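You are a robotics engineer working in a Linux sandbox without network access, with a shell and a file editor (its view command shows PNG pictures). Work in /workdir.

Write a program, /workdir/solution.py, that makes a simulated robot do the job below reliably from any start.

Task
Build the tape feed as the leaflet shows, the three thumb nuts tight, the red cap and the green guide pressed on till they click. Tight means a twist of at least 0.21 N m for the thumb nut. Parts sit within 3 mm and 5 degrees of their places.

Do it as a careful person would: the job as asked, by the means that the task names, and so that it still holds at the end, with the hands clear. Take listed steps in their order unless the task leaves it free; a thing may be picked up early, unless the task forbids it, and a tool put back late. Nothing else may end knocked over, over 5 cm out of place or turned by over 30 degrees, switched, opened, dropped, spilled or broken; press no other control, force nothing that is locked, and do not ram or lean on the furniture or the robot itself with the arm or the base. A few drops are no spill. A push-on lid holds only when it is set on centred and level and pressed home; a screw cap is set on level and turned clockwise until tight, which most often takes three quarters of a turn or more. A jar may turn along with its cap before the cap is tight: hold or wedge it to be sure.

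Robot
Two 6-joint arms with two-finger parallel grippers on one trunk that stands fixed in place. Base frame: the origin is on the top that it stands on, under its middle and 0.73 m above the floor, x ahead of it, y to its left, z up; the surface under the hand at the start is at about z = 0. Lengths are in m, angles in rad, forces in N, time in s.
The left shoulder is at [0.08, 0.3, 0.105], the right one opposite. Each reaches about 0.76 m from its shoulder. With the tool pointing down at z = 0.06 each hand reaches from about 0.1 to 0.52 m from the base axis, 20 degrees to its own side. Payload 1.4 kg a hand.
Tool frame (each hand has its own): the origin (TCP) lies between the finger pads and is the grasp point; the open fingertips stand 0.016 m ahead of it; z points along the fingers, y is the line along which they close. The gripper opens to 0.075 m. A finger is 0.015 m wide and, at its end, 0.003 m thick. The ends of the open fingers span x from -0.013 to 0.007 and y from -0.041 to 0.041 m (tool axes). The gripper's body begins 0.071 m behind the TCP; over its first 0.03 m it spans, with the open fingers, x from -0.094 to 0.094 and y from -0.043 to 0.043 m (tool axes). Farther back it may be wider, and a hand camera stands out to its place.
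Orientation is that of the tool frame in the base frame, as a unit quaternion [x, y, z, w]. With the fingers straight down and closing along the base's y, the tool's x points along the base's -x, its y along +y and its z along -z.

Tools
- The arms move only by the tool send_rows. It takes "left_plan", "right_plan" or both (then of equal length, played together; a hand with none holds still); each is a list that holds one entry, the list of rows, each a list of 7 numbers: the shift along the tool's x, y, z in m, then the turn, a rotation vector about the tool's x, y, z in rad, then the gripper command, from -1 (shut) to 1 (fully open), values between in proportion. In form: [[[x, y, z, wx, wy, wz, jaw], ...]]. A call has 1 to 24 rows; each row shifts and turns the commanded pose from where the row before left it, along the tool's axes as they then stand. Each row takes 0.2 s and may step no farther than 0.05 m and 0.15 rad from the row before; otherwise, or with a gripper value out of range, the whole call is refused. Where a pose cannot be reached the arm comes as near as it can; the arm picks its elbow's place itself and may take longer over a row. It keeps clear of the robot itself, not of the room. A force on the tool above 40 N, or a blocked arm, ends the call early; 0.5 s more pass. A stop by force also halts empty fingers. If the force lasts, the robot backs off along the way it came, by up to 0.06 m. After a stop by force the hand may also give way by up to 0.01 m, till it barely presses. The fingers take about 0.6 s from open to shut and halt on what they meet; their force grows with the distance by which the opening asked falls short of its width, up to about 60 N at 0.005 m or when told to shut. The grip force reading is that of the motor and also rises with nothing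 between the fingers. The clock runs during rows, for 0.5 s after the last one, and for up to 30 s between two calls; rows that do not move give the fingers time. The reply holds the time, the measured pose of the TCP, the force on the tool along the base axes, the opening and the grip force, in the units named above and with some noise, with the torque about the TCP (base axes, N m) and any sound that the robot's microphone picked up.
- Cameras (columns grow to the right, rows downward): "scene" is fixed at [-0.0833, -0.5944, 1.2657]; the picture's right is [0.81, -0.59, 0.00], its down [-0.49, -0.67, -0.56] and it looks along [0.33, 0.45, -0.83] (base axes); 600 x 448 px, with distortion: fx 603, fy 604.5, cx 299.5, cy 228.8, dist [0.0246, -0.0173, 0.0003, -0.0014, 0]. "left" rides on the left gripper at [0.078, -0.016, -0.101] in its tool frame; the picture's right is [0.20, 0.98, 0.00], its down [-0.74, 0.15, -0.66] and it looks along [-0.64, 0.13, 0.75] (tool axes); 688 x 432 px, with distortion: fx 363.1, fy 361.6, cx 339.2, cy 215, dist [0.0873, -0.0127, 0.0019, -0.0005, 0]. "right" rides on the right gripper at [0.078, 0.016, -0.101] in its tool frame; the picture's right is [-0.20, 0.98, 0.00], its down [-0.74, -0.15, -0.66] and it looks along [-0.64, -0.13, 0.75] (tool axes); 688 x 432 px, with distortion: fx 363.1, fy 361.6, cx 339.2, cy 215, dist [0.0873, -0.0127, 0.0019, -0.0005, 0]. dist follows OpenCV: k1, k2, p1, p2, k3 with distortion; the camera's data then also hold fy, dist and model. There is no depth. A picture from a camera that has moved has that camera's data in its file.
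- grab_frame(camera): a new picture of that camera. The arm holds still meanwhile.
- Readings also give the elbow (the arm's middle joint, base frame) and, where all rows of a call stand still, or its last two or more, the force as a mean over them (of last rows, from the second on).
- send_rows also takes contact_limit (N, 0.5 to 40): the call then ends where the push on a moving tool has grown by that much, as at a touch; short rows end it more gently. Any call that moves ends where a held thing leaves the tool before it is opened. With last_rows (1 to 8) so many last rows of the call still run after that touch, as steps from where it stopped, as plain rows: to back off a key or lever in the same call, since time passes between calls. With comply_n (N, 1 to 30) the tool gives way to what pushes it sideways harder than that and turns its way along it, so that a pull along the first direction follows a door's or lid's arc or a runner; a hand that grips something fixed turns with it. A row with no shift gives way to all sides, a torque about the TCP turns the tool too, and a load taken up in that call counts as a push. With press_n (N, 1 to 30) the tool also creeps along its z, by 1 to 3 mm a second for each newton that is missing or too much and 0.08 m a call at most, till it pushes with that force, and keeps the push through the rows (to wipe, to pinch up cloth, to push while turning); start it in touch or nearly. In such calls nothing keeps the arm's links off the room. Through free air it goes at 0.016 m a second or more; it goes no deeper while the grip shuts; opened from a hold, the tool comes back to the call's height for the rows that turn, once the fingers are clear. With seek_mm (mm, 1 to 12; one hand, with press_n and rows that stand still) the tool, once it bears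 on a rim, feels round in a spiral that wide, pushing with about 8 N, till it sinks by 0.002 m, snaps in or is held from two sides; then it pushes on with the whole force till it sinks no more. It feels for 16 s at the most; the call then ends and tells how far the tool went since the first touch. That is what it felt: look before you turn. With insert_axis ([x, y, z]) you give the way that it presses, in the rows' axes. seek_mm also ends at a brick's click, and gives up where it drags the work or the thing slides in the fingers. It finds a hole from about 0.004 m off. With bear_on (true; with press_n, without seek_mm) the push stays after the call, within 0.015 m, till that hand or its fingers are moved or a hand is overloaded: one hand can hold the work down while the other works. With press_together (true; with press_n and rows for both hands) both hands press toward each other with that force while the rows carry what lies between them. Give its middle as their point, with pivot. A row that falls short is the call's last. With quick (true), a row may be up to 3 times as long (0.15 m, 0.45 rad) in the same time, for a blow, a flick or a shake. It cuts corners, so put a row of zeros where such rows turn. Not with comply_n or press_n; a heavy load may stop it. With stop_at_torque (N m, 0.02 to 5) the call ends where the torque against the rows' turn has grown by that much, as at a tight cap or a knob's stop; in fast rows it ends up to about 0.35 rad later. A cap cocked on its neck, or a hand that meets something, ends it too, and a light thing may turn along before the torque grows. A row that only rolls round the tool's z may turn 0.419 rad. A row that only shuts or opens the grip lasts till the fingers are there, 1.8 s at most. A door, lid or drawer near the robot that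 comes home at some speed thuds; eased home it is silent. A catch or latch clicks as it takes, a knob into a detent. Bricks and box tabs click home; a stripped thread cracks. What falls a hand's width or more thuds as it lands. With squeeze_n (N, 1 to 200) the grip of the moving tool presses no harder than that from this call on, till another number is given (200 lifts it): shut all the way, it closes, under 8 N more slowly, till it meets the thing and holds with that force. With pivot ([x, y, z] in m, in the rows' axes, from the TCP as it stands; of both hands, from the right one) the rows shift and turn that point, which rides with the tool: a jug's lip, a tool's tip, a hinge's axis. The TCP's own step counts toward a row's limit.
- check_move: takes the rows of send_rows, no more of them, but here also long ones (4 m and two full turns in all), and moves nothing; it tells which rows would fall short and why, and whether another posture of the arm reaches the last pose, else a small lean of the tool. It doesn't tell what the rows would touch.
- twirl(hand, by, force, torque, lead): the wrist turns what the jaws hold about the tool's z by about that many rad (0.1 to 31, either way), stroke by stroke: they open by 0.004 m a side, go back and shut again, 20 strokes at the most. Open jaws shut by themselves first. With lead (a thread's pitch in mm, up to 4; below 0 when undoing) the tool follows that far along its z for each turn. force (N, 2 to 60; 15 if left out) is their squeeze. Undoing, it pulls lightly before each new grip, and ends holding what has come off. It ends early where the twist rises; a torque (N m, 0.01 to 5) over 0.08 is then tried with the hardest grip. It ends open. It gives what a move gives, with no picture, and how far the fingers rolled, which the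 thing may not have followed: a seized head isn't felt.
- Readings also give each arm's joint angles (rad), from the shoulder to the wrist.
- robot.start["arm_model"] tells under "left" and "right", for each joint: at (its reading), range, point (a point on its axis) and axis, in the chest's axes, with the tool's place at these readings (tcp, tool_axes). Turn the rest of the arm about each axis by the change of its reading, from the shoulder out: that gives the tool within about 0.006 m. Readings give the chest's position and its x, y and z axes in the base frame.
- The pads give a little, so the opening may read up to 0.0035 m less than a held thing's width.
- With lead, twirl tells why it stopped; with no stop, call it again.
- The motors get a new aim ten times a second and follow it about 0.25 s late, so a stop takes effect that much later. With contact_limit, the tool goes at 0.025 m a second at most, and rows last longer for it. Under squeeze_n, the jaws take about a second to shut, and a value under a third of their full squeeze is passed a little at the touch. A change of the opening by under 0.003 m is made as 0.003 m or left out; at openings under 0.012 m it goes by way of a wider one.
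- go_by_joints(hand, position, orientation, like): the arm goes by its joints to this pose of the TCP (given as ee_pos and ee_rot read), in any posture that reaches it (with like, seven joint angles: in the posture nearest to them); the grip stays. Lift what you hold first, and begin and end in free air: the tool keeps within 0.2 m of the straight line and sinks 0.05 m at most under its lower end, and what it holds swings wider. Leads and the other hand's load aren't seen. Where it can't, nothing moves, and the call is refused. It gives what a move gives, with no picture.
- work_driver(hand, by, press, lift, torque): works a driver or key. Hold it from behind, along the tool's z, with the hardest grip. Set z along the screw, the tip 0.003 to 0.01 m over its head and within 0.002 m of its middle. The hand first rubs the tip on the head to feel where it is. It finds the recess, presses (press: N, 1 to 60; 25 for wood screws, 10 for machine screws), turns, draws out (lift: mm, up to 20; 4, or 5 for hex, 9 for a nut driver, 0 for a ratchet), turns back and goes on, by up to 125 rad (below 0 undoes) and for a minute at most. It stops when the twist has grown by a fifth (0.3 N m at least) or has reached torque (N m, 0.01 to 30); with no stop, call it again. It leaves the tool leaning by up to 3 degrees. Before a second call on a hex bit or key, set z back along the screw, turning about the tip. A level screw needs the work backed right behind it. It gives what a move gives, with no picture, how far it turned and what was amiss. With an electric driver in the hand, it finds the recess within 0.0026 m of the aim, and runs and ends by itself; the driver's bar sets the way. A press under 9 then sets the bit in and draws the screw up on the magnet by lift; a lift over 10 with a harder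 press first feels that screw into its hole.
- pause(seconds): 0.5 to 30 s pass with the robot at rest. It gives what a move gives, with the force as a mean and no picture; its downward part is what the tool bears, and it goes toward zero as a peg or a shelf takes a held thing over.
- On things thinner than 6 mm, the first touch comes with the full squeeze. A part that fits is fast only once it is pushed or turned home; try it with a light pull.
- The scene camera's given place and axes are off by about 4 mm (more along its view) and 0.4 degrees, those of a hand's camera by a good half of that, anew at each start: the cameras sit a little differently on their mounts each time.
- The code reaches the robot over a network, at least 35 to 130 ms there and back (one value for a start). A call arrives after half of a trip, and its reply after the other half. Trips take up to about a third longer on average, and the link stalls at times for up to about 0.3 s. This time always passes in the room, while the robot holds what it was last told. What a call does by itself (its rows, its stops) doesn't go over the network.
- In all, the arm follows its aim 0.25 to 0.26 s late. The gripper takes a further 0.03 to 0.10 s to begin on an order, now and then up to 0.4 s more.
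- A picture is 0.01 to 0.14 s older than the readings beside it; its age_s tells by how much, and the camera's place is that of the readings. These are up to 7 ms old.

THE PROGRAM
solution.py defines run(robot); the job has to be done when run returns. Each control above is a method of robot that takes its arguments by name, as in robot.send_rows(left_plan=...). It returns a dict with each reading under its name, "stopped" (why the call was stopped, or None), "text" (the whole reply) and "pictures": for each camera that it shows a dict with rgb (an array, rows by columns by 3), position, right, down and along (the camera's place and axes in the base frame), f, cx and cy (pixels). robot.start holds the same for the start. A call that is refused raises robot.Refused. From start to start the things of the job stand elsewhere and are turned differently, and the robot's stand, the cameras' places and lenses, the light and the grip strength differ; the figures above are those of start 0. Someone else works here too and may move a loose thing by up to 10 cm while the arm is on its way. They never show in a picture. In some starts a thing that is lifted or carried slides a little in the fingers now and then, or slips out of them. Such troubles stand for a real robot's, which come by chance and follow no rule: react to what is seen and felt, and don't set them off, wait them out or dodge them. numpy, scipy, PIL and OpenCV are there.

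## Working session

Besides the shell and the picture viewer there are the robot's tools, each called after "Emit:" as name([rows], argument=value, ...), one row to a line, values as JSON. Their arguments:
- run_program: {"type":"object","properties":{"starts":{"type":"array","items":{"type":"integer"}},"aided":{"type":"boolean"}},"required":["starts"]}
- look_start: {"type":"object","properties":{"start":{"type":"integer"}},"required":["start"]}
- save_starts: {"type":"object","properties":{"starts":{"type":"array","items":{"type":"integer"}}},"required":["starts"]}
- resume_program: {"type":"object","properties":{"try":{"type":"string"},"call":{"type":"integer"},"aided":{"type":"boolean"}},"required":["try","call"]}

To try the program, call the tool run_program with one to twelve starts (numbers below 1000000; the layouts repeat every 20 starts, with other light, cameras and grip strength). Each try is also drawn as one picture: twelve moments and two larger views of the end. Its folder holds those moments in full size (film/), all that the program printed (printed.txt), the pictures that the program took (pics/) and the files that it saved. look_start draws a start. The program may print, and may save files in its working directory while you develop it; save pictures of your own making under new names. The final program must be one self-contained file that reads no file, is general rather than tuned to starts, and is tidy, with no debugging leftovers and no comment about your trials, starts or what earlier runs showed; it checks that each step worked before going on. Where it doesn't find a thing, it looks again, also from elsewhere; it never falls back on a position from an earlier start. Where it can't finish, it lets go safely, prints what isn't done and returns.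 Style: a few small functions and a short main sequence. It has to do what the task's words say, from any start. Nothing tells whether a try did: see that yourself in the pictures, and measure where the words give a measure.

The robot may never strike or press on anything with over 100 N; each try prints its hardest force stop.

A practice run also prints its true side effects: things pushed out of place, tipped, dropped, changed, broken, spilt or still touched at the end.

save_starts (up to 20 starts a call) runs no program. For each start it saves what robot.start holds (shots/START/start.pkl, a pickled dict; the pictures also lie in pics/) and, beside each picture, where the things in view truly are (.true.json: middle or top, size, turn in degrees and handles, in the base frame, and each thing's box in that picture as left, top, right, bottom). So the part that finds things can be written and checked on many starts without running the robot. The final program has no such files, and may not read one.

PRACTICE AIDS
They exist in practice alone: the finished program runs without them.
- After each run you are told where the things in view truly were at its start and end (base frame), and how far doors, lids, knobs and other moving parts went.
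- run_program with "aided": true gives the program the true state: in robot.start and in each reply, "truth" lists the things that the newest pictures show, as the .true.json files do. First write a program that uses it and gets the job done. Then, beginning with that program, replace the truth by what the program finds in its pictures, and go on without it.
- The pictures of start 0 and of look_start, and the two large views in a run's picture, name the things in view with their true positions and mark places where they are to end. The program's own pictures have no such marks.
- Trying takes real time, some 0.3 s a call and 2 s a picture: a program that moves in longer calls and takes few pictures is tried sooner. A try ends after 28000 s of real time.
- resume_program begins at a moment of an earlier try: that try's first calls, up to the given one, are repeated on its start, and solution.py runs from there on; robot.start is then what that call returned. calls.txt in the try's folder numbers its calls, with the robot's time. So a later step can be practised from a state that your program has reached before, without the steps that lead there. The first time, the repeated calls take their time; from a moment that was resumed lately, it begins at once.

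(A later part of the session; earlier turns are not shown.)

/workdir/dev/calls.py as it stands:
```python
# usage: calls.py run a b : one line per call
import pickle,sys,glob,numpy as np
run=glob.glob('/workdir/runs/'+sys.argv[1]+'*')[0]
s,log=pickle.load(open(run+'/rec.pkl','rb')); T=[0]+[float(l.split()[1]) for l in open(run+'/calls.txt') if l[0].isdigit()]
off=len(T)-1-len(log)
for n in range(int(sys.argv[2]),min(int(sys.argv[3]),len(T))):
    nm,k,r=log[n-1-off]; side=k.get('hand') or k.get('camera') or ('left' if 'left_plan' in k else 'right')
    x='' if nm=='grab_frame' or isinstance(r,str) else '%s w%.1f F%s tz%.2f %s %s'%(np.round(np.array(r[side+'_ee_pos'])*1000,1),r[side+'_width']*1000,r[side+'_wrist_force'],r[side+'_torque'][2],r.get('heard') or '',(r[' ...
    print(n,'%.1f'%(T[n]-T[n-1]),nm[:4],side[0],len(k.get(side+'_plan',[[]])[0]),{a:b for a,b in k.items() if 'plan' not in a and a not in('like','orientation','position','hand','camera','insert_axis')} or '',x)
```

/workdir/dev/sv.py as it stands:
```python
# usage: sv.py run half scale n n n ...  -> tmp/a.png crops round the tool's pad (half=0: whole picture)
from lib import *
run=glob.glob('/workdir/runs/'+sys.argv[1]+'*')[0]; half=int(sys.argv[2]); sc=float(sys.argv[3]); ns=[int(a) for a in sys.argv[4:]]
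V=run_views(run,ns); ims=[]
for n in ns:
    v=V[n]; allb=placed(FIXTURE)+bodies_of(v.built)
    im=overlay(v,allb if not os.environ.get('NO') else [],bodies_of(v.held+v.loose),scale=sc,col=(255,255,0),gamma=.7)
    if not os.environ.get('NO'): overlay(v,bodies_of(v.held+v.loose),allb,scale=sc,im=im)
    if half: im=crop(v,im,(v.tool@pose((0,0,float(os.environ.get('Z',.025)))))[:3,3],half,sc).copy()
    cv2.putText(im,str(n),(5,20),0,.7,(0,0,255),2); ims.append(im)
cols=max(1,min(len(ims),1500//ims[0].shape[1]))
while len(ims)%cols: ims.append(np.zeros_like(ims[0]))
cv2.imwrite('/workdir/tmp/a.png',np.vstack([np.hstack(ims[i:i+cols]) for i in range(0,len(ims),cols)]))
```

```bash
cd /workdir; for s in 47 54; do echo == $s; grep -v -e align runs/019_start$s/log.txt | cut -c1-200; done
```

```text
== 47
#30 t32 wall61 thumb nut cost 0.4 left at [  1. 381.] yaw 135 lean 0 lift 0.0 op 45 sl 0.44 | at [   0. -118.] yaw 60 lean 0 lift 0.0 op 36 sl 0.20  
  close: moved [-0.3  0.6 -0.1] score 0.85 lift 0.0 op 45 est-true [-0.6  0.8 -0. ] tilt 0/0
     settle x1 [-0.1  0.2 -0.6] bias [ 0.  -0.9  0.   0.  -0.7 -1.3]
  #38 gripped: w 27.0 hold-nominal [ 0.2 -0.2 -1.3]
     in hand [-0.1  0.1  1. ] [-0.1  2.2  0. ] sup 0.91 est-true [ 0.5  0.8 -0.2] tilt 2/0
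     settle x2 [-0.1  0.5 -1.3] bias [ 1.2 -3.1 -3.4  0.7 -0.3 -0.5]
  #45 lower to 3.0 [0.5 0.4 4.6] F [0.1, -0.3, 3.0] w 27.0
  #46 SPIRAL True [ 0.3  0.1 -2.7]
  #49 thread True
   #67 send_rows {'stopped': 'stopped in row 10 (left hand): the torque grew by the amount asked; the commanded pose is now the measured one', 'stopped in row 10 (left hand)': 'the torque grew by the 
  #72 tight True 0.44
  #75 seat [0.2 0.1 0.8] lean 0.5 sup 0.81 est-true [0.2 0.1 0.8] tilt 1/0
#76 t64 wall248 green guide cost 30.4 right at [ 159. -451.] yaw -24 lean 8 lift 0.0 op 42 sl 0.36 | at [-150. -340.] yaw -50 lean 8 lift 0.0 op 33 sl 0.53 SPARE 
  close: moved [ 0.5  0.4 -0. ] score 0.79 lift 0.0 op 42 true?
     settle x1 [-1.   0.1 -0.2] bias [-0.1  0.8 -1.9 -0.8 -0.1  0.8]
  #84 gripped: w 24.8 hold-nominal [-0.  -2.1 -1.9]
     in hand [-2.3  0.1 -0.7] [ 0.4 -1.3  0. ] sup 0.69 true?
     settle x1 [-0.4  0.  -0.1] bias [ 0.2 -0.5 -0.  -1.  -0.5  0.5]
  #90 lower to 0.0 [-1.1  0.4  0.7] F [-2.0, -0.3, 2.2] w 24.8
#92 t240 wall294 green guide cost 29.1 right at [-150. -340.] yaw -50 lean 23 lift 0.4 op 42 sl 0.53 | at [ -30. -280.] yaw -70 lean 23 lift 0.0 op 33 sl 0.61 SPARE 
  close: moved [-3.9  0.3 -0.2] score 0.84 lift 0.0 op 42 true?
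     settle x1 [ 0.4 -0.8 -0. ] bias [-1.3 -2.4  3.4 -3.1  2.1 -1.7]
  #98 gripped: w 24.8 hold-nominal [0.  0.6 0.4]
     in hand [-0.8 -0.3  0.5] [0.8 0.  0.3] sup 0.68 true?
     settle x1 [ 0.1 -1.  -0.4] bias [-0.8 -1.   2.6 -3.4  2.7 -2.3]
  #104 lower to 0.0 [-0.1 -0.3 -0.5] F [-1.3, -0.7, -0.8] w 24.8
#106 t281 wall323 green guide cost 7.3 right at [ -30. -280.] yaw -70 lean 23 lift 0.0 op 42 sl 0.61 | at [-170. -340.] yaw 110 lean 23 lift 0.0 op 33 sl 0.44 SPARE 
  close: moved [ 1.5 -0.1 -0.1] score 0.85 lift 0.0 op 42 true?
     settle x1 [ 0.3 -0.3  0.1] bias [ 0.6 -0.4  1.3 -1.2  0.6 -0.8]
  #112 gripped: w 24.8 hold-nominal [-0.   0.6 -0.4]
     in hand [ 0.4  0.  -0.4] [-0.1 -3.1 -0.2] sup 0.66 true?
     settle x1 [-1.5 -0.  -0.1] bias [-2.2  1.8 -0.9 -0.8 -2.6 -2.6]
  #119 lower to 0.0 [-1.2  0.7  3.1] F [-0.4, -0.2, 3.5] w 24.8
#121 t316 wall352 green guide cost 2.3 right at [-170. -340.] yaw 110 lean 38 lift 0.0 op 42 sl 0.33 | at [   0. -152.] yaw 90 lean 52 lift 0.0 op 33 sl 0.77  
  close: moved [0.6 0.3 0.2] score 0.83 lift 0.0 op 42 true?
     settle x1 [-1.1 -0.4 -0.2] bias [ 0.2 -0.7  0.3 -1.9 -2.4  0.6]
  #127 gripped: w 25.1 hold-nominal [-0.  -2.   1.7]
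     in hand [-0.2 -0.3 -2. ] [ 1.5 -0.   1.6] sup 0.72 true?
     settle x2 [-0.   0.5 -1.7] bias [-0.6 -1.2 -0.1 -3.9 -0.  -0.1]
  #134 lower to 3.0 [-2.7  2.5  8.3] F [-1.1, -2.2, 4.6] w 25.1
  #135 SPIRAL False [-1.9  1.7  1.3]
     in hand [-0.1 -0.2 -2.2] [1.6 0.  1.7] sup 0.73 true?
     settle x3 [-0.3  0.3 -1.2] bias [-1.2  1.1 -2.4 -2.5  1.7 -1.2]
  #143 lower to 3.0 [-0.1  1.6  8.2] F [-0.4, -1.6, 4.0] w 25.1
  #144 SPIRAL False [-0.6  2.2  1.2]
     in hand [-0.2 -0.3 -2.1] [ 1.4 -0.   1.6] sup 0.71 true?
     settle x3 [-0.7  0.3 -2.4] bias [-2.  -0.8 -2.6 -3.3 -0.3 -2.2]
  #152 lower to 3.0 [-0.2  1.6  8.2] F [-0.2, -2.1, 2.4] w 25.1
  #153 SPIRAL False [-1.3  1.   0.2]
     in hand [-0.1 -0.3 -2.1] [ 1.1 -0.3  1.5] sup 0.71 true?
     settle x3 [-0.3  0.6 -0.4] bias [-1.2 -0.7 -0.  -3.2 -0.9 -0.3]
  #161 lower to 3.0 [2.3 3.5 9.1] F [-1.1, -0.4, 1.4] w 25.1
  #162 SPIRAL False [4.6 5.  2.2]
Trying anew: the green guide does not go on.
     in hand [-0.8 -0.3 -1. ] [-0.8  0.1 -0. ] sup 0.75 true?
     settle x1 [-0.2 -0.1 -0. ] bias [-0.5  1.  -0.4  0.5 -1.7  0.3]
  #169 lower to 0.0 [-0.  -0.5  0.8] F [-0.8, -1.2, 0.4] w 25.1
#171 t428 wall492 green guide cost 6.6 right at [-150. -160.] yaw 130 lean 23 lift 0.0 op 42 sl 0.29 | at [-170.  -60.] yaw 170 lean 23 lift 0.0 op 33 sl 0.44 SPARE 
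  close: moved [ 1.4 -2.7  0.1] score 0.81 lift 0.0 op 42 true?
     settle x1 [-0.7 -0.2 -1.7] bias [ 1.9 -2.6 -0.9  1.1 -0.4  1.4]
  #177 gripped: w 25.1 hold-nominal [-0.  -1.7  0.9]
     in hand [-1.  -0.1 -1.7] [-1.2  1.  -0.5] sup 0.69 true?
     settle x1 [-0.3 -1.6 -0.3] bias [-0.2  1.1 -1.5 -1.5 -1.5  0.4]
  #183 lower to 0.0 [-0.1  0.2  3.1] F [-0.3, 0.3, 0.6] w 25.1
#185 t457 wall519 green guide cost 2.2 right at [-170.  -60.] yaw 170 lean 38 lift 0.0 op 42 sl 0.41 | at [   0. -152.] yaw 90 lean 52 lift 0.0 op 33 sl 0.77  
Trying anew: the green guide does not lie as expected.
#188 t462 wall530 green guide cost 6.5 right at [-119.   -2.] yaw 178 lean 22 lift 0.0 op 42 sl 0.29 | at [-170.  -40.] yaw 170 lean 23 lift 0.0 op 33 sl 0.39 SPARE 
  close: moved [-0.7 -2.2  0. ] score 0.89 lift 0.0 op 42 true?
     settle x1 [-0.2 -1.2  0.5] bias [-0.2  2.1 -1.6 -1.2 -0.7  0.4]
  #194 gripped: w 25.1 hold-nominal [ 0.  -2.3  0.1]
     in hand [-0.9 -0.1 -3.2] [-0.9 -1.8 -0.5] sup 0.68 true?
     settle x1 [-0.3  0.3  0.6] bias [-0.4  0.1  1.6 -1.9 -2.3 -0.2]
  #200 lower to 0.0 [-0.2  0.8  3.8] F [0.2, -3.1, 0.6] w 25.1
#202 t494 wall557 green guide cost 2.2 right at [-170.  -40.] yaw 170 lean 38 lift 0.0 op 42 sl 0.35 | at [   0. -152.] yaw 90 lean 52 lift 0.0 op 33 sl 0.77  
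  close: moved [ 2.6 -0.   0.1] score 0.87 lift 0.0 op 42 true?
     settle x1 [-0.3  0.6 -0. ] bias [-0.5 -0.4  1.7 -0.8 -3.1 -1.5]
  #208 gripped: w 25.1 hold-nominal [-0.  -3.3 -0.4]
     in hand [-0.5 -0.5 -2.1] [ 1.1 -0.5  1.2] sup 0.62 true?
     settle x3 [-1.7 -0.3 -2.1] bias [-1.7  0.8 -3.2 -2.2 -2.8 -2.1]
  #217 lower to 3.0 [-0.3  1.9  7.7] F [-1.8, -0.3, 1.9] w 25.1
  #218 SPIRAL False [-1.2  2.1 -0.1]
     in hand [ 0.  -0.3 -2.8] [ 1.7 -0.3  1.3] sup 0.73 true?
     settle x2 [0.6 0.4 0.1] bias [-1.8 -6.1  4.5 -3.1 -0.6 -2.7]
  #225 lower to 3.0 [-1.1  1.   6.6] F [-0.3, 0.1, 1.5] w 25.1
  #226 SPIRAL True [-1.7  0.7 -6.6]
     in hand [-0.  -0.3 -2.1] [1.3 5.2 1.4] sup 0.58 true?
   #228 send_rows {'heard': 'snap'}
  #229 press (28,) {} None [-1.2  0.1 -1.8] F [-2.3, -0.7, 1.8]
  #232 seat [ 0.1 -0.   0.9] lean 0.3 sup 0.81 true?
#233 t558 wall665 red cap cost 6.6 right at [-131. -461.] yaw 9 lean 22 lift 0.1 op 32 sl 0.34 | at [ -70. -200.] yaw -0 lean 52 lift 2.9 op 23 sl 0.65 SPARE 
  close: moved [-2.6  0.1  0.1] score 0.97 lift 0.0 op 32 true?
     settle x1 [ 0.  -0.5  0.2] bias [-2.1  1.7 -0.4  0.4 -0.  -1.8]
  #239 gripped: w 14.9 hold-nominal [ 0.  -1.2  2.5]
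     in hand [-1.7 -0.   3.6] [  0.1 -15.2  -0.2] sup 0.55 true?
     in hand [ 0.   0.  -0.1] [ 0.1 -0.3 -0.1] sup 0.56 true?
     settle x1 [ 0.2 -1.5  0.7] bias [-2.2  3.3 -0.8 -1.5 -1.  -2.3]
  #248 lower to 2.6 [0.7 1.7 0.8] F [0.6, 0.1, -0.2] w 14.9
#250 t211 wall720 red cap cost 0.4 left at [ -70. -200.] yaw 45 lean 0 lift 0.0 op 32 sl 0.31 | at [-11. -48.] yaw 60 lean 0 lift 0.0 op 23 sl 0.28  
WALL LIMIT
cpu 97 wall 720
== 54
#30 t31 wall66 thumb nut cost 0.2 left at [-50. 447.] yaw 150 lean 0 lift 0.0 op 45 sl 0.49 | at [   0. -118.] yaw 45 lean 0 lift 0.0 op 36 sl 0.36  
  close: moved [-0.2  0.   0.1] score 0.91 lift 0.0 op 45 est-true [-0.2  0.3  0.2] tilt 0/0
     settle x1 [ 0.2  0.1 -0.4] bias [-0.2 -0.2 -0.3  0.5 -0.4 -1.5]
  #38 gripped: w 27.4 hold-nominal [-0.7  0.4 -1.1]
     in hand [-1.7  0.  -0.5] [-0.2 -0.1 -0. ] sup 0.93 est-true [ 1.   0.7 -0.2] tilt 1/1
     settle x3 [ 0.3 -0.3 -1. ] bias [ 1.5 -5.6 -0.  -0.5 -0.3  0.6]
  #47 lower to 3.0 [-1.1  0.8  4.7] F [1.1, -0.8, 4.1] w 27.4
  #48 SPIRAL False [-1.4  0.5 -2.5]
  #51 thread True
   #69 send_rows {'stopped': 'stopped in row 10 (left hand): the torque grew by the amount asked; the commanded pose is now the measured one', 'stopped in row 10 (left hand)': 'the torque grew by the 
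  #74 tight True 0.52
  #77 seat [0.3 0.2 0.7] lean 0.4 sup 0.87 est-true [0.3 0.2 0.7] tilt 0/0
#78 t66 wall262 green guide cost 30.5 right at [  13. -486.] yaw 47 lean 3 lift 3.4 op 36 sl 0.57 | at [ -50. -400.] yaw -90 lean 30 lift 0.0 op 33 sl 0.46 SPARE 
Trying anew: the green guide does not lie as expected.
#84 t224 wall285 green guide cost 30.3 right at [   7. -490.] yaw 46 lean 12 lift 3.0 op 42 sl 0.73 | at [ -50. -400.] yaw 50 lean 8 lift 0.0 op 33 sl 0.50 SPARE 
  close: moved [ 3.9 -2.3  1.2] score 0.60 lift 2.5 op 42 true?
     settle x1 [-1.2  0.3 -1.4] bias [ 0.5 -0.4 -2.6  0.7 -0.4  0.4]
  #93 gripped: w 25.2 hold-nominal [ 0.  -2.6 -1.2]
     in hand [-4.6 -0.2  4.1] [ 0.6 -5.9 -0.1] sup 0.60 true?
     in hand [ 0.2  0.  -0. ] [ 0.7 -1.   0.1] sup 0.67 true?
     settle x1 [-0.3  0.6 -0.3] bias [ 0.7 -0.4 -0.2  0.5 -0.9  0.4]
  #102 lower to 0.0 [0.1 0.2 0.4] F [-1.4, -0.2, -1.3] w 25.2
#104 t274 wall334 green guide cost 29.0 right at [ -50. -400.] yaw 50 lean 23 lift 0.0 op 42 sl 0.31 | at [-170. -360.] yaw 50 lean 23 lift 0.0 op 33 sl 0.39 SPARE 
  close: moved [-1.7 -1.6 -0.2] score 0.81 lift 0.0 op 42 true?
     settle x1 [-1.1  0.3 -0.3] bias [ 0.5 -2.  -0.2 -1.1 -1.3  1.8]
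  #110 gripped: w 25.2 hold-nominal [-0.   0.1 -0.5]
     in hand [-1.6  0.1 -1. ] [-0.7 -2.7 -0.7] sup 0.67 true?
     settle x1 [ 0.2 -0.1 -0.2] bias [ 0.2 -0.9  0.2  0.   0.5  0.3]
  #116 lower to 0.0 [ 0.4 -0.6  2.5] F [-0.2, 0.8, 2.4] w 25.2
#118 t307 wall361 green guide cost 29.0 right at [-170. -360.] yaw 50 lean 23 lift 0.0 op 42 sl 0.40 | at [ -50. -400.] yaw 50 lean 23 lift 0.0 op 33 sl 0.31 SPARE 
  close: moved [ 0.2 -2.1 -0. ] score 0.78 lift 0.0 op 42 true?
     settle x1 [0.2 0.6 0.1] bias [-1.5 -3.   1.9 -0.7 -1.6 -0.9]
  #124 gripped: w 25.2 hold-nominal [-0.  -0.8 -0. ]
     in hand [-1.7 -0.1 -1.7] [ 0.2 -1.1  0.5] sup 0.57 true?
     settle x1 [-0.4  0.5 -0.2] bias [-0.1  0.1 -0.2  0.2 -1.4  0.1]
  #130 lower to 0.0 [-0.4  1.   0.2] F [-1.3, 0.4, 1.3] w 25.2
#132 t336 wall393 green guide cost 29.0 right at [ -50. -400.] yaw 50 lean 23 lift 0.0 op 42 sl 0.31 | at [-170. -360.] yaw 50 lean 23 lift 0.0 op 33 sl 0.39 SPARE 
  close: moved [-2.  -0.1 -0.1] score 0.81 lift 0.0 op 42 true?
     settle x1 [-0.1 -0.  -0.5] bias [ 0.4 -3.7  1.1 -1.   0.5  1.2]
  #138 gripped: w 24.8 hold-nominal [ 0.  -1.5  0.4]
     in hand [-0.8  0.1 -1. ] [-0.8 -2.8 -0.6] sup 0.65 true?
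     settle x1 [-0.2  0.4 -0.5] bias [-0.1  2.2 -1.6  2.1 -1.  -0.7]
  #144 lower to 0.0 [-0.7 -0.6  2.9] F [-1.0, -1.2, 2.9] w 24.8
#146 t367 wall423 green guide cost 29.0 right at [-170. -360.] yaw 50 lean 23 lift 0.0 op 42 sl 0.40 | at [ -50. -400.] yaw 50 lean 23 lift 0.0 op 33 sl 0.31 SPARE 
  close: moved [ 0.2 -1.5  0. ] score 0.83 lift 0.0 op 42 true?
     settle x1 [-0.7 -0.6 -0.2] bias [ 0.4  0.7 -1.7  0.  -0.2  1.1]
  #152 gripped: w 25.2 hold-nominal [ 0.  -0.3  0.6]
     in hand [-3.3 -0.5 -0.3] [  2.1 -12.4   0.2] sup 0.55 true?
Trying anew: the green guide has slid in the fingers.
     in hand [ 1.6  0.1 -1.6] [ 0.3 12.6  1.3] sup 0.65 true?
     in hand [-0.1  0.   0.1] [-0.1  0.1  0.2] sup 0.67 true?
     settle x1 [-0.5 -0.2  0.3] bias [-1.  -0.1  0.3 -1.8 -0.7  0. ]
  #166 lower to 0.0 [-0.9  0.2  0.2] F [-0.2, -0.9, -0.5] w 25.2
#168 t410 wall482 green guide cost 28.9 right at [ -50. -400.] yaw -90 lean 30 lift 0.0 op 42 sl 0.43 | at [-130. -380.] yaw -70 lean 30 lift 0.0 op 33 sl 0.30 SPARE 
  close: moved [ 2.1 -0.7 -0.1] score 0.85 lift 0.0 op 42 true?
     settle x1 [-0.1 -0.2 -0.3] bias [-0.6 -0.7 -0.5  0.1 -0.2 -0.6]
  #174 gripped: w 24.8 hold-nominal [ 0.   0.  -0.1]
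     in hand [ 0.7 -0.2  0.9] [-0.4 -1.4  0.8] sup 0.65 true?
     settle x1 [-0.6  0.3 -0.2] bias [ 1.7  0.6 -0.3  0.1  0.6  1.1]
  #180 lower to 0.0 [-1.   0.9  2. ] F [-0.9, 0.0, 2.1] w 24.8
#182 t452 wall527 green guide cost 28.9 right at [-130. -380.] yaw -70 lean 30 lift 0.0 op 42 sl 0.30 | at [ -50. -400.] yaw -90 lean 30 lift 0.0 op 33 sl 0.43 SPARE 
  close: moved [1.  0.6 0. ] score 0.86 lift 0.0 op 42 true?
     settle x1 [-0.2  0.2  0.1] bias [ 0.5  0.8 -0.1 -0.2 -0.1  1. ]
  #188 gripped: w 24.8 hold-nominal [ 0.  -1.7  0.9]
     in hand [ 0.6 -0.3 -0.4] [ 0.8 -2.7  0.3] sup 0.60 true?
     settle x1 [-0.5 -0.5 -1.4] bias [ 0.7 -0.2 -1.   1.1  2.6  0.6]
  #194 lower to 0.0 [-0.8  0.3 -0.1] F [-1.5, 0.2, 0.9] w 24.8
#196 t488 wall576 green guide cost 28.9 right at [ -50. -400.] yaw -90 lean 30 lift 0.0 op 42 sl 0.43 | at [-130. -380.] yaw -70 lean 30 lift 0.0 op 33 sl 0.30 SPARE 
  close: moved [ 2.2  0.5 -0. ] score 0.85 lift 0.0 op 42 true?
     settle x1 [0.6 0.5 0.3] bias [ 1.1 -0.   0.7  0.6 -0.2  2.6]
  #202 gripped: w 24.8 hold-nominal [-0.  -0.1  0.2]
     in hand [ 0.2 -0.2  0.6] [-0.4 -1.5  0.3] sup 0.71 true?
     settle x1 [-0.5  0.3 -1.1] bias [ 2.3 -1.6 -1.   2.2  0.8 -0.1]
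  #208 lower to 0.0 [-0.6  0.4  2.2] F [-0.9, -0.5, 2.6] w 24.8
#210 t531 wall633 green guide cost 28.9 right at [-130. -380.] yaw -70 lean 30 lift 0.0 op 42 sl 0.30 | at [ -50. -400.] yaw -90 lean 30 lift 0.0 op 33 sl 0.43 SPARE 
  close: moved [ 0.8  0.8 -0. ] score 0.88 lift 0.0 op 42 true?
     settle x1 [-0.1  0.  -0.2] bias [ 2.4 -1.7  1.8 -0.2  1.8  1.6]
  #216 gripped: w 24.8 hold-nominal [-0.  -1.6 -0.5]
     in hand [ 0.2 -0.2 -1.1] [ 0.6 -2.4  0.1] sup 0.65 true?
     settle x1 [-1.3 -1.  -1.3] bias [-0.7  0.5 -1.5 -0.6  2.6 -0.4]
  #222 lower to 0.0 [ 0.8 -1.4 -0.4] F [0.2, 0.0, 0.3] w 24.8
#224 t572 wall679 green guide cost 28.9 right at [ -50. -400.] yaw -90 lean 30 lift 0.0 op 42 sl 0.44 | at [-130. -380.] yaw -70 lean 30 lift 0.0 op 33 sl 0.30 SPARE 
  close: moved [ 2.9 -1.   0. ] score 0.83 lift 0.0 op 42 true?
     settle x1 [ 0.2 -0.9 -0.3] bias [-0.9  1.5 -0.7  0.7  1.1 -0.3]
  #230 gripped: w 24.8 hold-nominal [0.  0.1 0. ]
     in hand [ 0.5 -0.1  0.7] [-0.7 -1.3 -0.1] sup 0.64 true?
     settle x1 [ 0.3 -0.3 -0.6] bias [ 1.9 -0.9  1.3  0.7  2.   1.2]
  #236 lower to 0.0 [-1.3  1.   2. ] F [0.7, -0.6, 2.0] w 24.8
#238 t606 wall725 green guide cost 28.9 right at [-130. -380.] yaw -70 lean 30 lift 0.0 op 42 sl 0.30 | at [ -50. -400.] yaw -90 lean 30 lift 0.0 op 33 sl 0.43 SPARE 
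WALL LIMIT
cpu 187 wall 725
```

```bash
cd /workdir; for s in 58 42; do echo == $s; grep -v -e align -e settle runs/019_start$s/log.txt | cut -c1-200; done
```

```text
== 58
#30 t32 wall65 thumb nut cost 0.3 left at [-51. 456.] yaw 150 lean 0 lift 0.0 op 45 sl 0.33 | at [   0. -118.] yaw 60 lean 0 lift 0.0 op 36 sl 0.24  
  close: moved [-1.3 -0.2 -0.1] score 0.92 lift 0.0 op 45 est-true [-0.6  0.4 -0. ] tilt 0/0
  #38 gripped: w 27.7 hold-nominal [ 0.4 -0.2 -2.3]
     in hand [-3.5  0.2  0.3] [-0.1  1.4 -0.2] sup 0.90 est-true [0.4 0.7 0.4] tilt 2/0
  #44 lower to 3.0 [0.4 1.1 4.1] F [1.7, 0.1, 3.4] w 27.7
  #45 SPIRAL True [ 0.1  1.2 -3.6]
  #48 thread True
  #69 tight True 0.44
  #72 seat [-0.   0.   0.4] lean 0.1 sup 0.86 est-true [-0.   0.   0.4] tilt 0/0
#73 t66 wall251 green guide cost 29.4 right at [ -76. -432.] yaw 13 lean 23 lift 0.6 op 42 sl 0.46 | at [ 110. -160.] yaw 70 lean 23 lift 0.4 op 33 sl 0.60 SPARE 
  close: moved [0. 0. 0.] score 0.78 lift 0.6 op 42 true?
  #82 gripped: w 25.0 hold-nominal [-0.   0.4 -0.3]
     in hand [-0.5  0.  -0.1] [0.1 2.  0.8] sup 0.75 true?
  #88 lower to 0.4 [-0.6 -1.3 -1.1] F [0.6, 0.1, -0.8] w 25.0
#90 t252 wall293 green guide cost 29.0 right at [ 110. -160.] yaw 70 lean 23 lift 0.4 op 42 sl 0.59 | at [-170. -100.] yaw 130 lean 23 lift 0.4 op 33 sl 0.77 SPARE 
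  close: moved [-2.9 -0.7 -0.3] score 0.66 lift 0.7 op 42 true?
  #96 gripped: w 25.0 hold-nominal [-0.  -2.7 -1.1]
     in hand [0.1 0.1 1.1] [-1.1  3.4  0.2] sup 0.71 true?
  #102 lower to 0.4 [-1.4  0.4  2.5] F [-1.1, -1.8, -1.3] w 25.0
#104 t286 wall327 green guide cost 29.0 right at [-170. -100.] yaw 130 lean 23 lift 0.4 op 42 sl 0.77 | at [-170. -160.] yaw 130 lean 23 lift 0.4 op 33 sl 0.83 SPARE 
  close: moved [-9.2  0.3  0.2] score 0.80 lift 0.3 op 42 true?
  #113 gripped: w 25.0 hold-nominal [-0.   0.2 -0.3]
     in hand [ 2.5 -0.2 -0.4] [-0.8 -0.5  0. ] sup 0.68 true?
  #119 lower to 0.4 [ 1.7 -0.3  0.1] F [0.1, -0.6, -0.4] w 25.0
#121 t323 wall367 green guide cost 29.0 right at [-170. -160.] yaw 130 lean 23 lift 0.4 op 42 sl 0.83 | at [-170. -100.] yaw 130 lean 23 lift 0.4 op 33 sl 0.77 SPARE 
  close: moved [-1.  -1.9  0.3] score 0.54 lift 0.2 op 42 true?
  #127 gripped: w 25.0 hold-nominal [-0.  -0.5  0.3]
     in hand [ 0.5 -0.2 -0.7] [-0.8  1.  -0.4] sup 0.70 true?
  #133 lower to 0.4 [0.2 1.1 2.2] F [0.6, 0.7, 0.2] w 25.0
#135 t362 wall402 green guide cost 29.0 right at [-170. -100.] yaw 130 lean 23 lift 0.4 op 42 sl 0.76 | at [-150.  -20.] yaw 110 lean 23 lift 0.4 op 33 sl 0.69 SPARE 
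  close: moved [-4.4  1.3  0.1] score 0.74 lift 0.3 op 42 true?
  #145 gripped: w 25.0 hold-nominal [-0.  -1.  -1.1]
     in hand [ 2.  -0.2 -0.7] [-1.1  0.6 -0.2] sup 0.69 true?
  #151 lower to 0.4 [ 0.6  0.  -0.2] F [1.0, 3.6, 0.6] w 25.0
#153 t402 wall442 green guide cost 29.0 right at [-150.  -20.] yaw 110 lean 23 lift 0.4 op 42 sl 0.69 | at [-170. -100.] yaw 130 lean 23 lift 0.4 op 33 sl 0.76 SPARE 
  close: moved [-2.  -0.5  0.1] score 0.73 lift 0.3 op 42 true?
  #159 gripped: w 25.0 hold-nominal [ 0.  -1.8 -1.3]
     in hand [ 1.1 -0.1 -0.5] [-0.8  1.3  0.3] sup 0.66 true?
  #165 lower to 0.4 [0.7 0.  1.3] F [-0.9, -1.2, 0.5] w 25.0
#167 t432 wall475 green guide cost 29.0 right at [-170. -100.] yaw 130 lean 23 lift 0.4 op 42 sl 0.76 | at [-150.  -20.] yaw 110 lean 23 lift 0.4 op 33 sl 0.69 SPARE 
  close: moved [-3.2  1.1  0.1] score 0.76 lift 0.3 op 42 true?
  #173 gripped: w 25.0 hold-nominal [-0.  -2.3 -1.9]
     in hand [ 2.1 -0.2 -0.5] [-1.   0.1 -0.3] sup 0.64 true?
  #179 lower to 0.4 [ 0.1 -0.8  1.9] F [-0.8, -1.1, -0.2] w 25.0
#181 t468 wall508 green guide cost 29.0 right at [-150.  -20.] yaw 110 lean 23 lift 0.4 op 42 sl 0.69 | at [-170. -100.] yaw 130 lean 23 lift 0.4 op 33 sl 0.76 SPARE 
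  close: moved [-3.5 -0.8  0.1] score 0.71 lift 0.3 op 42 true?
  #188 gripped: w 25.0 hold-nominal [ 0.  -1.7  0.2]
     in hand [ 0.4 -0.  -0.6] [-0.8  1.4 -0.1] sup 0.66 true?
  #195 lower to 0.4 [0.3 0.  0.1] F [0.2, -0.9, -0.6] w 25.0
#197 t503 wall548 green guide cost 29.0 right at [-170. -100.] yaw 130 lean 23 lift 0.4 op 42 sl 0.76 | at [-150.  -20.] yaw 110 lean 23 lift 0.4 op 33 sl 0.69 SPARE 
  close: moved [-4.8  1.2  0.1] score 0.77 lift 0.3 op 42 true?
  #206 gripped: w 25.0 hold-nominal [-0.  -1.1 -0.6]
     in hand [ 3.2 -0.2 -0.7] [-1.1  0.6 -0.8] sup 0.66 true?
  #212 lower to 0.4 [ 0.8 -1.3  0.7] F [0.1, -1.1, -1.0] w 25.0
#214 t540 wall583 green guide cost 29.0 right at [-150.  -20.] yaw 110 lean 23 lift 0.4 op 42 sl 0.68 | at [-170. -100.] yaw 130 lean 23 lift 0.4 op 33 sl 0.76 SPARE 
  close: moved [ 0.3 -1.9 -0.2] score 0.74 lift 0.6 op 42 true?
  #221 gripped: w 25.0 hold-nominal [-0.  -3.2 -0.2]
     in hand [ 0.4 -0.1 -0.6] [-0.6  1.8  0.1] sup 0.71 true?
  #227 lower to 0.4 [-1.3 -0.3  1.6] F [-0.9, -0.9, 0.5] w 25.0
#229 t575 wall620 green guide cost 29.0 right at [-170. -100.] yaw 130 lean 23 lift 0.4 op 42 sl 0.76 | at [-170. -160.] yaw 130 lean 23 lift 0.4 op 33 sl 0.82 SPARE 
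  close: moved [-3.3  0.  -0.1] score 0.77 lift 0.5 op 42 true?
  #235 gripped: w 25.0 hold-nominal [-0.  -0.7 -0.7]
     in hand [ 1.5 -0.1 -0. ] [-0.9  0.9  0.3] sup 0.67 true?
  #241 lower to 0.4 [-0.5 -0.8  1.2] F [-1.0, -1.3, 0.0] w 25.0
#243 t606 wall662 green guide cost 29.0 right at [-170. -160.] yaw 130 lean 23 lift 0.4 op 42 sl 0.82 | at [-130. -140.] yaw 130 lean 23 lift 0.4 op 33 sl 0.75 SPARE 
  close: moved [-2.5 -0.7  0.2] score 0.56 lift 0.2 op 42 true?
  #249 gripped: w 25.0 hold-nominal [-0.  -0.2 -0.1]
     in hand [ 1.2 -0.1  0.1] [-0.8  1.   0.2] sup 0.65 true?
  #255 lower to 0.4 [0.1 0.9 2.2] F [0.1, -0.2, 0.3] w 25.0
#257 t642 wall704 green guide cost 29.7 right at [-130. -140.] yaw -50 lean 23 lift 0.0 op 42 sl 0.25 | at [-170. -340.] yaw 110 lean 23 lift 0.0 op 33 sl 0.46 SPARE 
WALL LIMIT
cpu 159 wall 704
== 42
#30 t30 wall60 thumb nut cost 0.4 left at [-73. 446.] yaw 150 lean 0 lift 0.0 op 45 sl 0.44 | at [   0. -118.] yaw 60 lean 0 lift 0.0 op 36 sl 0.21  
  close: moved [-0.2  0.1 -0.1] score 0.92 lift 0.0 op 45 est-true [-0.3  0.4 -0. ] tilt 0/0
  #38 gripped: w 26.9 hold-nominal [-0.1  0.1 -1. ]
     in hand [0.1 0.1 0.2] [ 0.   1.7 -0. ] sup 0.94 est-true [ 0.1  0.9 -0.1] tilt 2/0
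  #46 lower to 3.0 [0.  0.4 4. ] F [0.0, -0.1, 1.7] w 26.9
  #47 SPIRAL True [-0.   0.1 -3.2]
  #50 thread True
   #100 send_rows {'stopped': 'stopped in row 7 (left hand): the torque grew by the amount asked; the commanded pose is now the measured one', 'stopped in row 7 (left hand)': 'the torque grew by the a
  #106 tight True 0.63
  #109 seat [ 0.2 -0.   0.5] lean 0.7 sup 0.88 est-true [ 0.2 -0.   0.5] tilt 1/0
#110 t61 wall343 green guide cost 32.6 right at [ -99. -424.] yaw -71 lean 22 lift 3.3 op 36 sl 0.35 | at [ -50. -320.] yaw -90 lean 0 lift 0.0 op 33 sl 0.33 SPARE 
  close: moved [1.4 0.7 0.4] score 0.75 lift 3.2 op 36 true?
  #119 gripped: w 24.9 hold-nominal [-0.  -2.6  0.3]
     in hand [-0.6 -0.4 -0.1] [-1.   0.3  0. ] sup 0.68 true?
  #125 lower to 0.0 [-0.4 -0.5 -0.2] F [-0.8, 0.0, -0.4] w 24.9
#127 t314 wall381 green guide cost 29.2 right at [ -50. -320.] yaw 90 lean 23 lift 0.0 op 42 sl 0.44 | at [-170. -220.] yaw -50 lean 23 lift 0.0 op 33 sl 0.54 SPARE 
  close: moved [ 1.7 -1.3  0.1] score 0.82 lift 0.0 op 42 true?
  #134 gripped: w 25.0 hold-nominal [-0.  -1.6  0.7]
     in hand [-0.7 -0.3 -1.2] [-0.9 -2.4  0. ] sup 0.70 true?
  #141 lower to 0.0 [ 0.2 -0.5  1.2] F [-1.6, 0.7, -1.0] w 25.0
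#143 t357 wall423 green guide cost 28.9 right at [-170. -220.] yaw -50 lean 30 lift 0.0 op 42 sl 0.54 | at [-130. -300.] yaw -50 lean 30 lift 0.0 op 33 sl 0.50 SPARE 
  close: moved [0.2 0.1 0. ] score 0.79 lift 0.0 op 42 true?
  #150 gripped: w 24.9 hold-nominal [-0.  -1.8  0.7]
     in hand [ 0.2 -0.4  0.7] [-0.4 -1.7 -0.4] sup 0.69 true?
  #156 lower to 0.0 [-0.9  0.9 -0.1] F [0.1, -1.2, 0.6] w 24.9
#158 t393 wall463 green guide cost 28.9 right at [-130. -300.] yaw -50 lean 30 lift 0.0 op 42 sl 0.50 | at [-170. -220.] yaw -50 lean 30 lift 0.0 op 33 sl 0.53 SPARE 
  close: moved [-1.   0.9  0.1] score 0.83 lift 0.0 op 42 true?
  #164 gripped: w 25.0 hold-nominal [ 0.  -1.8  1.5]
     in hand [-0.9 -0.4  0. ] [-0.4 -2.2  0. ] sup 0.69 true?
  #170 lower to 0.0 [-1.  -0.5  0.4] F [-1.3, -0.9, -0.2] w 25.0
#172 t431 wall499 green guide cost 28.9 right at [-170. -220.] yaw -50 lean 30 lift 0.0 op 42 sl 0.53 | at [-130. -300.] yaw -50 lean 30 lift 0.0 op 33 sl 0.51 SPARE 
  close: moved [-1.   0.7  0. ] score 0.81 lift 0.0 op 42 true?
  #179 gripped: w 24.9 hold-nominal [-0.  -1.8  0.4]
     in hand [-0.1 -0.3  0.4] [-0.8 -2.1 -0. ] sup 0.77 true?
  #185 lower to 0.0 [-1.4 -0.3  1. ] F [-0.9, 0.8, -0.6] w 24.9
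#187 t467 wall544 green guide cost 28.9 right at [-130. -300.] yaw -50 lean 30 lift 0.0 op 42 sl 0.50 | at [-170. -220.] yaw -50 lean 30 lift 0.0 op 33 sl 0.53 SPARE 
  close: moved [-1.9  1.   0.1] score 0.79 lift 0.0 op 42 true?
  #193 gripped: w 25.0 hold-nominal [-0.  -2.2  0.9]
     in hand [-0.9 -0.5 -0.3] [-0.3 -1.5  0. ] sup 0.77 true?
  #199 lower to 0.0 [-1.  -0.8  0.1] F [-1.1, -0.3, 0.8] w 25.0
#201 t503 wall582 green guide cost 28.9 right at [-170. -220.] yaw -50 lean 30 lift 0.0 op 42 sl 0.53 | at [-130. -300.] yaw -50 lean 30 lift 0.0 op 33 sl 0.51 SPARE 
  close: moved [-1.  -0.2  0. ] score 0.83 lift 0.0 op 42 true?
  #207 gripped: w 24.8 hold-nominal [-0.  -2.1  0.1]
     in hand [ 0.8 -0.2  0.1] [-0.9 -1.5 -0.4] sup 0.75 true?
  #213 lower to 0.0 [0.  0.2 1.1] F [-0.1, -1.1, 1.3] w 24.8
#215 t539 wall628 green guide cost 28.9 right at [-130. -300.] yaw -50 lean 30 lift 0.0 op 42 sl 0.51 | at [-170. -220.] yaw -50 lean 30 lift 0.0 op 33 sl 0.53 SPARE 
  close: moved [-0.   0.6  0.1] score 0.79 lift 0.0 op 42 true?
  #221 gripped: w 24.9 hold-nominal [-0.  -2.4  0.2]
     in hand [-0.2 -0.3 -0.7] [-1.  -1.8 -0.5] sup 0.76 true?
  #227 lower to 0.0 [-1.1 -0.4  0.9] F [0.3, -0.3, 0.1] w 24.9
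#229 t576 wall667 green guide cost 28.9 right at [-170. -220.] yaw -50 lean 30 lift 0.0 op 42 sl 0.53 | at [-130. -300.] yaw -50 lean 30 lift 0.0 op 33 sl 0.51 SPARE 
  close: moved [-1.   0.5  0. ] score 0.77 lift 0.0 op 42 true?
  #235 gripped: w 24.8 hold-nominal [-0.  -2.   0.6]
     in hand [ 0.5 -0.3  0.3] [-0.6 -1.1 -0.2] sup 0.71 true?
  #241 lower to 0.0 [-1.   0.2  0.8] F [-0.8, -0.3, 0.3] w 24.8
#243 t607 wall708 green guide cost 28.9 right at [-130. -300.] yaw -50 lean 30 lift 0.0 op 42 sl 0.51 | at [-170. -220.] yaw -50 lean 30 lift 0.0 op 33 sl 0.52 SPARE 
WALL LIMIT
cpu 148 wall 708
```

```bash
cd /workdir/dev; export OMP_NUM_THREADS=1; sed -n '/#121/,/#233/p' ../runs/019_start47/log.txt | grep align | tr '\n' ';' | cut -c1-1500; echo; Z=0.03 python sv.py 019_start47 60 4 131 139 148 157 212 222 227 232; python calls.py 019_start42 49 64
```

```text
  #124 align [ 1.3 -0.5  0.2  2.1  2.7  0.3] sup 0.48 len 116;  #131 align [-0.6 -0.2 -0.1  0.8 -4.   0.2] sup 0.74 len 1466;  #139 align [ 0.3  2.   0.3 -7.4 -2.4  4.6] sup 0.60 len 1485;  #148 align [-0.2  0.2  0.3 -0.6  0.5 -0. ] sup 0.68 len 1521;  #157 align [-0.1 -0.1  0.1  0.4  0.1 -0.1] sup 0.66 len 1520;  #167 align [ 2.6  2.4 -0.4 -0.6  8.5 -0.3] sup 0.43 len 673;  #174 align [ 0.5 -0.7 -0.1  3.8 -0.4  3.3] sup 0.59 len 699;  #181 align [ 0.2 -0.   0.  -0.1  0.6  0.2] sup 0.48 len 108;  #188 align [-0.1  0.  -0.1  0.2  0.  -0.2] sup 0.39 len 268;  #191 align [ 0.7 -0.9 -1.3  5.  -0.9  0.7] sup 0.70 len 903;  #198 align [ 0.2 -0.   0.   0.   0.3  0.2] sup 0.41 len 108;  #205 align [ 0.2  0.  -0.1  0.4  0.4  0. ] sup 0.38 len 272;  #213 align [-0.2 -0.8  0.1  1.3 -2.3 -0. ] sup 0.69 len 1469;  #222 align [-0.   0.5  0.2 -1.5 -0.1  0.1] sup 0.66 len 1439;  #227 align [-0.4  0.3 -0.3 -0.1  0.1 -0.2] sup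 0.53 len 1276;  #232 align [-0.1  0.3  0.  -0.4 -0.2  0.1] sup 0.59 len 1624;

49 2.8 send l 11 {'quick': False} [332.  -26.3  96.9] w26.9 F[0.0, 0.0, 1.5] tz0.04  
50 1.4 send l 4  [331.6 -26.3  97. ] w26.9 F[-0.3, 1.3, -3.8] tz-0.02  
51 2.9 send l 11 {'quick': True} [332.2 -27.9  89.7] w45.0 F[2.2, -1.9, 0.7] tz0.02  
52 3.2 send l 9 {'quick': True, 'squeeze_n': 25, 'stop_at_torque': 0.25} [331.9 -25.9  89.9] w28.3 F[1.8, -2.4, 3.3] tz0.04  
53 3.0 send l 11 {'quick': True} [332.6 -27.6  92. ] w45.3 F[-0.5, 0.2, 0.2] tz0.00  
54 3.3 send l 9 {'quick': True, 'squeeze_n': 25, 'stop_at_torque': 0.25} [331.5 -26.   91.8] w27.5 F[0.1, -1.7, 1.7] tz0.04  
55 3.0 send l 11 {'quick': True} [332.6 -26.8  92.2] w45.5 F[-0.9, 2.2, -0.7] tz0.00  
56 3.5 send l 9 {'quick': True, 'squeeze_n': 25, 'stop_at_torque': 0.25} [331.8 -26.1  90.8] w27.9 F[1.2, -3.2, 3.2] tz-0.01  
57 3.0 send l 11 {'quick': True} [331.9 -26.6  92.5] w44.9 F[-0.9, 0.0, 0.3] tz-0.01  
58 3.3 send l 9 {'quick': True, 'squeeze_n': 25, 'stop_at_torque': 0.25} [332.1 -26.1  92.3] w27.9 F[1.5, -1.7, 2.7] tz0.03  
59 3.0 send l 11 {'quick': True} [331.2 -27.2  88.2] w44.9 F[1.8, -1.1, 1.1] tz0.00  
60 3.2 send l 9 {'quick': True, 'squeeze_n': 25, 'stop_at_torque': 0.25} [331.7 -25.9  89.8] w27.5 F[-1.3, 1.2, -0.4] tz0.03  
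61 3.0 send l 11 {'quick': True} [331.2 -27.3  92.5] w45.5 F[-0.9, 0.8, -0.3] tz-0.03  
62 3.3 send l 9 {'quick': True, 'squeeze_n': 25, 'stop_at_torque': 0.25} [331.3 -26.3  92.1] w28.1 F[0.9, -0.1, 2.0] tz-0.02  
63 3.0 send l 11 {'quick': True} [331.5 -26.1  93.5] w45.1 F[-0.4, 0.8, -0.9] tz0.02  Traceback (most recent call last):
  File "/workdir/dev/sv.py", line 6, in <module>
    v=V[n]; allb=placed(FIXTURE)+bodies_of(v.built)
      ~^^^
KeyError: 212
```

```bash
cd /workdir/dev; export OMP_NUM_THREADS=1; Z=0.025 python sv.py 019_start47 70 3.5 131 139 148 222 227 232; python calls.py 019_start42 90 107;  python calls.py 019_start54 51 75
```

```text
90 3.2 send l 9 {'quick': True, 'squeeze_n': 25, 'stop_at_torque': 0.25} [330.9 -26.7  89.4] w27.5 F[0.7, -1.0, -0.1] tz0.08  
91 3.2 send l 11 {'quick': True} [328.1 -26.7  93.5] w45.5 F[-1.7, 1.9, -1.1] tz-0.01  
92 3.3 send l 9 {'quick': True, 'squeeze_n': 25, 'stop_at_torque': 0.25} [330.5 -26.8  91.4] w28.1 F[2.3, -1.3, 1.4] tz-0.01  
93 3.0 send l 11 {'quick': True} [330.  -26.9  91.9] w45.1 F[0.5, -1.7, 0.9] tz0.04  
94 3.4 send l 9 {'quick': True, 'squeeze_n': 25, 'stop_at_torque': 0.25} [332.  -26.4  93.1] w27.5 F[1.5, 0.0, 0.4] tz0.03  
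95 3.0 send l 11 {'quick': True} [328.5 -26.1  95. ] w45.5 F[-2.2, 1.6, -1.4] tz-0.04  
96 3.4 send l 9 {'quick': True, 'squeeze_n': 25, 'stop_at_torque': 0.25} [330.9 -26.4  93.5] w28.1 F[1.3, -2.2, 1.5] tz0.05  
97 2.9 send l 11 {'quick': True} [329.4 -26.2  94.5] w45.0 F[-0.6, -0.2, 0.2] tz-0.01  
98 3.4 send l 9 {'quick': True, 'squeeze_n': 25, 'stop_at_torque': 0.25} [331.5 -26.3  94.4] w27.9 F[0.0, -1.3, 1.0] tz-0.01  
99 3.0 send l 11 {'quick': True} [327.9 -26.   94.6] w44.9 F[-2.5, 2.9, -0.6] tz0.00  
100 2.8 send l 9 {'quick': True, 'squeeze_n': 25, 'stop_at_torque': 0.25} [332.5 -25.8  94.5] w27.5 F[-0.5, 3.2, -1.9] tz-0.04  stopped in row 7 (left hand): the torque grew by the amount asked; the
101 0.7 go_b l 0  [332.8 -25.7  94.5] w27.5 F[-1.0, 0.5, -1.1] tz-0.01  
102 3.0 send l 11 {'quick': True} [332.6 -27.3  88.5] w45.5 F[0.9, -1.9, 1.4] tz0.00  
103 1.2 send l 2 {'squeeze_n': 60} [332.4 -26.5  89. ] w27.3 F[-0.3, -0.4, 0.1] tz-0.19  
104 1.2 send l 3  [332.1 -26.5  88.8] w27.2 F[-2.8, 3.4, 0.0] tz0.33  
105 1.1 send l 3  [331.8 -27.7  89.1] w26.9 F[0.7, -2.2, 2.7] tz0.35  
106 1.2 send l 3  [331.7 -27.8  89.1] w27.1 F[2.9, -3.4, 2.2] tz0.63  
51 1.4 send l 4  [286.   68.5  99.5] w27.4 F[0.3, 1.8, -6.3] tz0.00  
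52 4.4 send l 18 {'quick': True} [283.6  69.5  90.8] w45.1 F[0.2, -0.2, -0.1] tz-0.02  
53 4.8 send l 16 {'quick': True, 'squeeze_n': 25, 'stop_at_torque': 0.25} [284.9  67.3  92. ] w28.1 F[1.6, 0.1, -0.3] tz0.01  
54 4.4 send l 18 {'quick': True} [283.9  68.6  91.4] w45.1 F[0.4, -0.7, -0.5] tz-0.06  
55 4.8 send l 16 {'quick': True, 'squeeze_n': 25, 'stop_at_torque': 0.25} [285.9  67.3  92.2] w27.8 F[0.8, 2.2, -1.4] tz0.00  
56 4.5 send l 18 {'quick': True} [284.6  68.8  91.1] w44.8 F[1.4, -1.2, 0.6] tz0.02  
57 4.6 send l 16 {'quick': True, 'squeeze_n': 25, 'stop_at_torque': 0.25} [285.6  67.2  92. ] w28.1 F[0.9, 1.3, -1.1] tz0.02  
58 4.4 send l 18 {'quick': True} [283.4  69.2  91.3] w45.1 F[-0.3, 0.7, 0.1] tz-0.02  
59 4.8 send l 16 {'quick': True, 'squeeze_n': 25, 'stop_at_torque': 0.25} [285.1  67.1  92.5] w27.8 F[0.8, -0.5, 0.5] tz-0.03  
60 4.4 send l 18 {'quick': True} [284.3  68.6  90.8] w44.8 F[0.8, -0.4, -0.4] tz-0.04  
61 4.8 send l 16 {'quick': True, 'squeeze_n': 25, 'stop_at_torque': 0.25} [285.9  67.3  91.7] w28.1 F[0.5, 1.8, -0.4] tz0.06  
62 4.4 send l 18 {'quick': True} [284.2  68.2  91.5] w45.1 F[0.7, -1.1, 1.2] tz0.00  
63 5.3 send l 16 {'quick': True, 'squeeze_n': 25, 'stop_at_torque': 0.25} [286.   67.5  92.7] w27.8 F[1.4, -0.1, -1.3] tz0.02  
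64 4.4 send l 18 {'quick': True} [283.   68.1  90.8] w44.8 F[-1.5, 1.3, -0.3] tz0.02  
65 4.9 send l 16 {'quick': True, 'squeeze_n': 25, 'stop_at_torque': 0.25} [286.2  67.2  92.2] w27.8 F[0.5, 0.9, -1.0] tz0.03  
66 4.4 send l 18 {'quick': True} [283.5  67.7  92.2] w44.8 F[1.2, 0.2, 0.1] tz-0.02  
67 4.8 send l 16 {'quick': True, 'squeeze_n': 25, 'stop_at_torque': 0.25} [286.3  67.3  93.4] w28.1 F[0.9, 0.9, -0.2] tz0.00  
68 4.5 send l 18 {'quick': True} [283.7  68.2  92.2] w45.1 F[0.2, 0.4, 0.0] tz-0.02  
69 3.5 send l 16 {'quick': True, 'squeeze_n': 25, 'stop_at_torque': 0.25} [282.   74.4  91.1] w27.8 F[-1.2, 2.0, -0.1] tz-0.10  stopped in row 10 (left hand): the torque grew by the amount asked; th
70 0.8 go_b l 0  [282.1  74.6  91.2] w27.8 F[0.1, 0.1, -0.2] tz-0.03  
71 3.6 send l 13 {'quick': True} [284.2  70.7  88.9] w44.8 F[0.0, -0.1, 0.3] tz0.01  
72 1.7 send l 2 {'squeeze_n': 60} [284.3  70.6  88.9] w27.4 F[0.8, -0.9, -0.2] tz0.02  
73 1.2 send l 3  [284.4  71.   88.7] w27.4 F[-1.7, -0.6, -0.8] tz0.36  
74 1.2 send l 3  [284.4  71.2  88.6] w27.4 F[-0.6, -0.6, 0.2] tz0.52  
```

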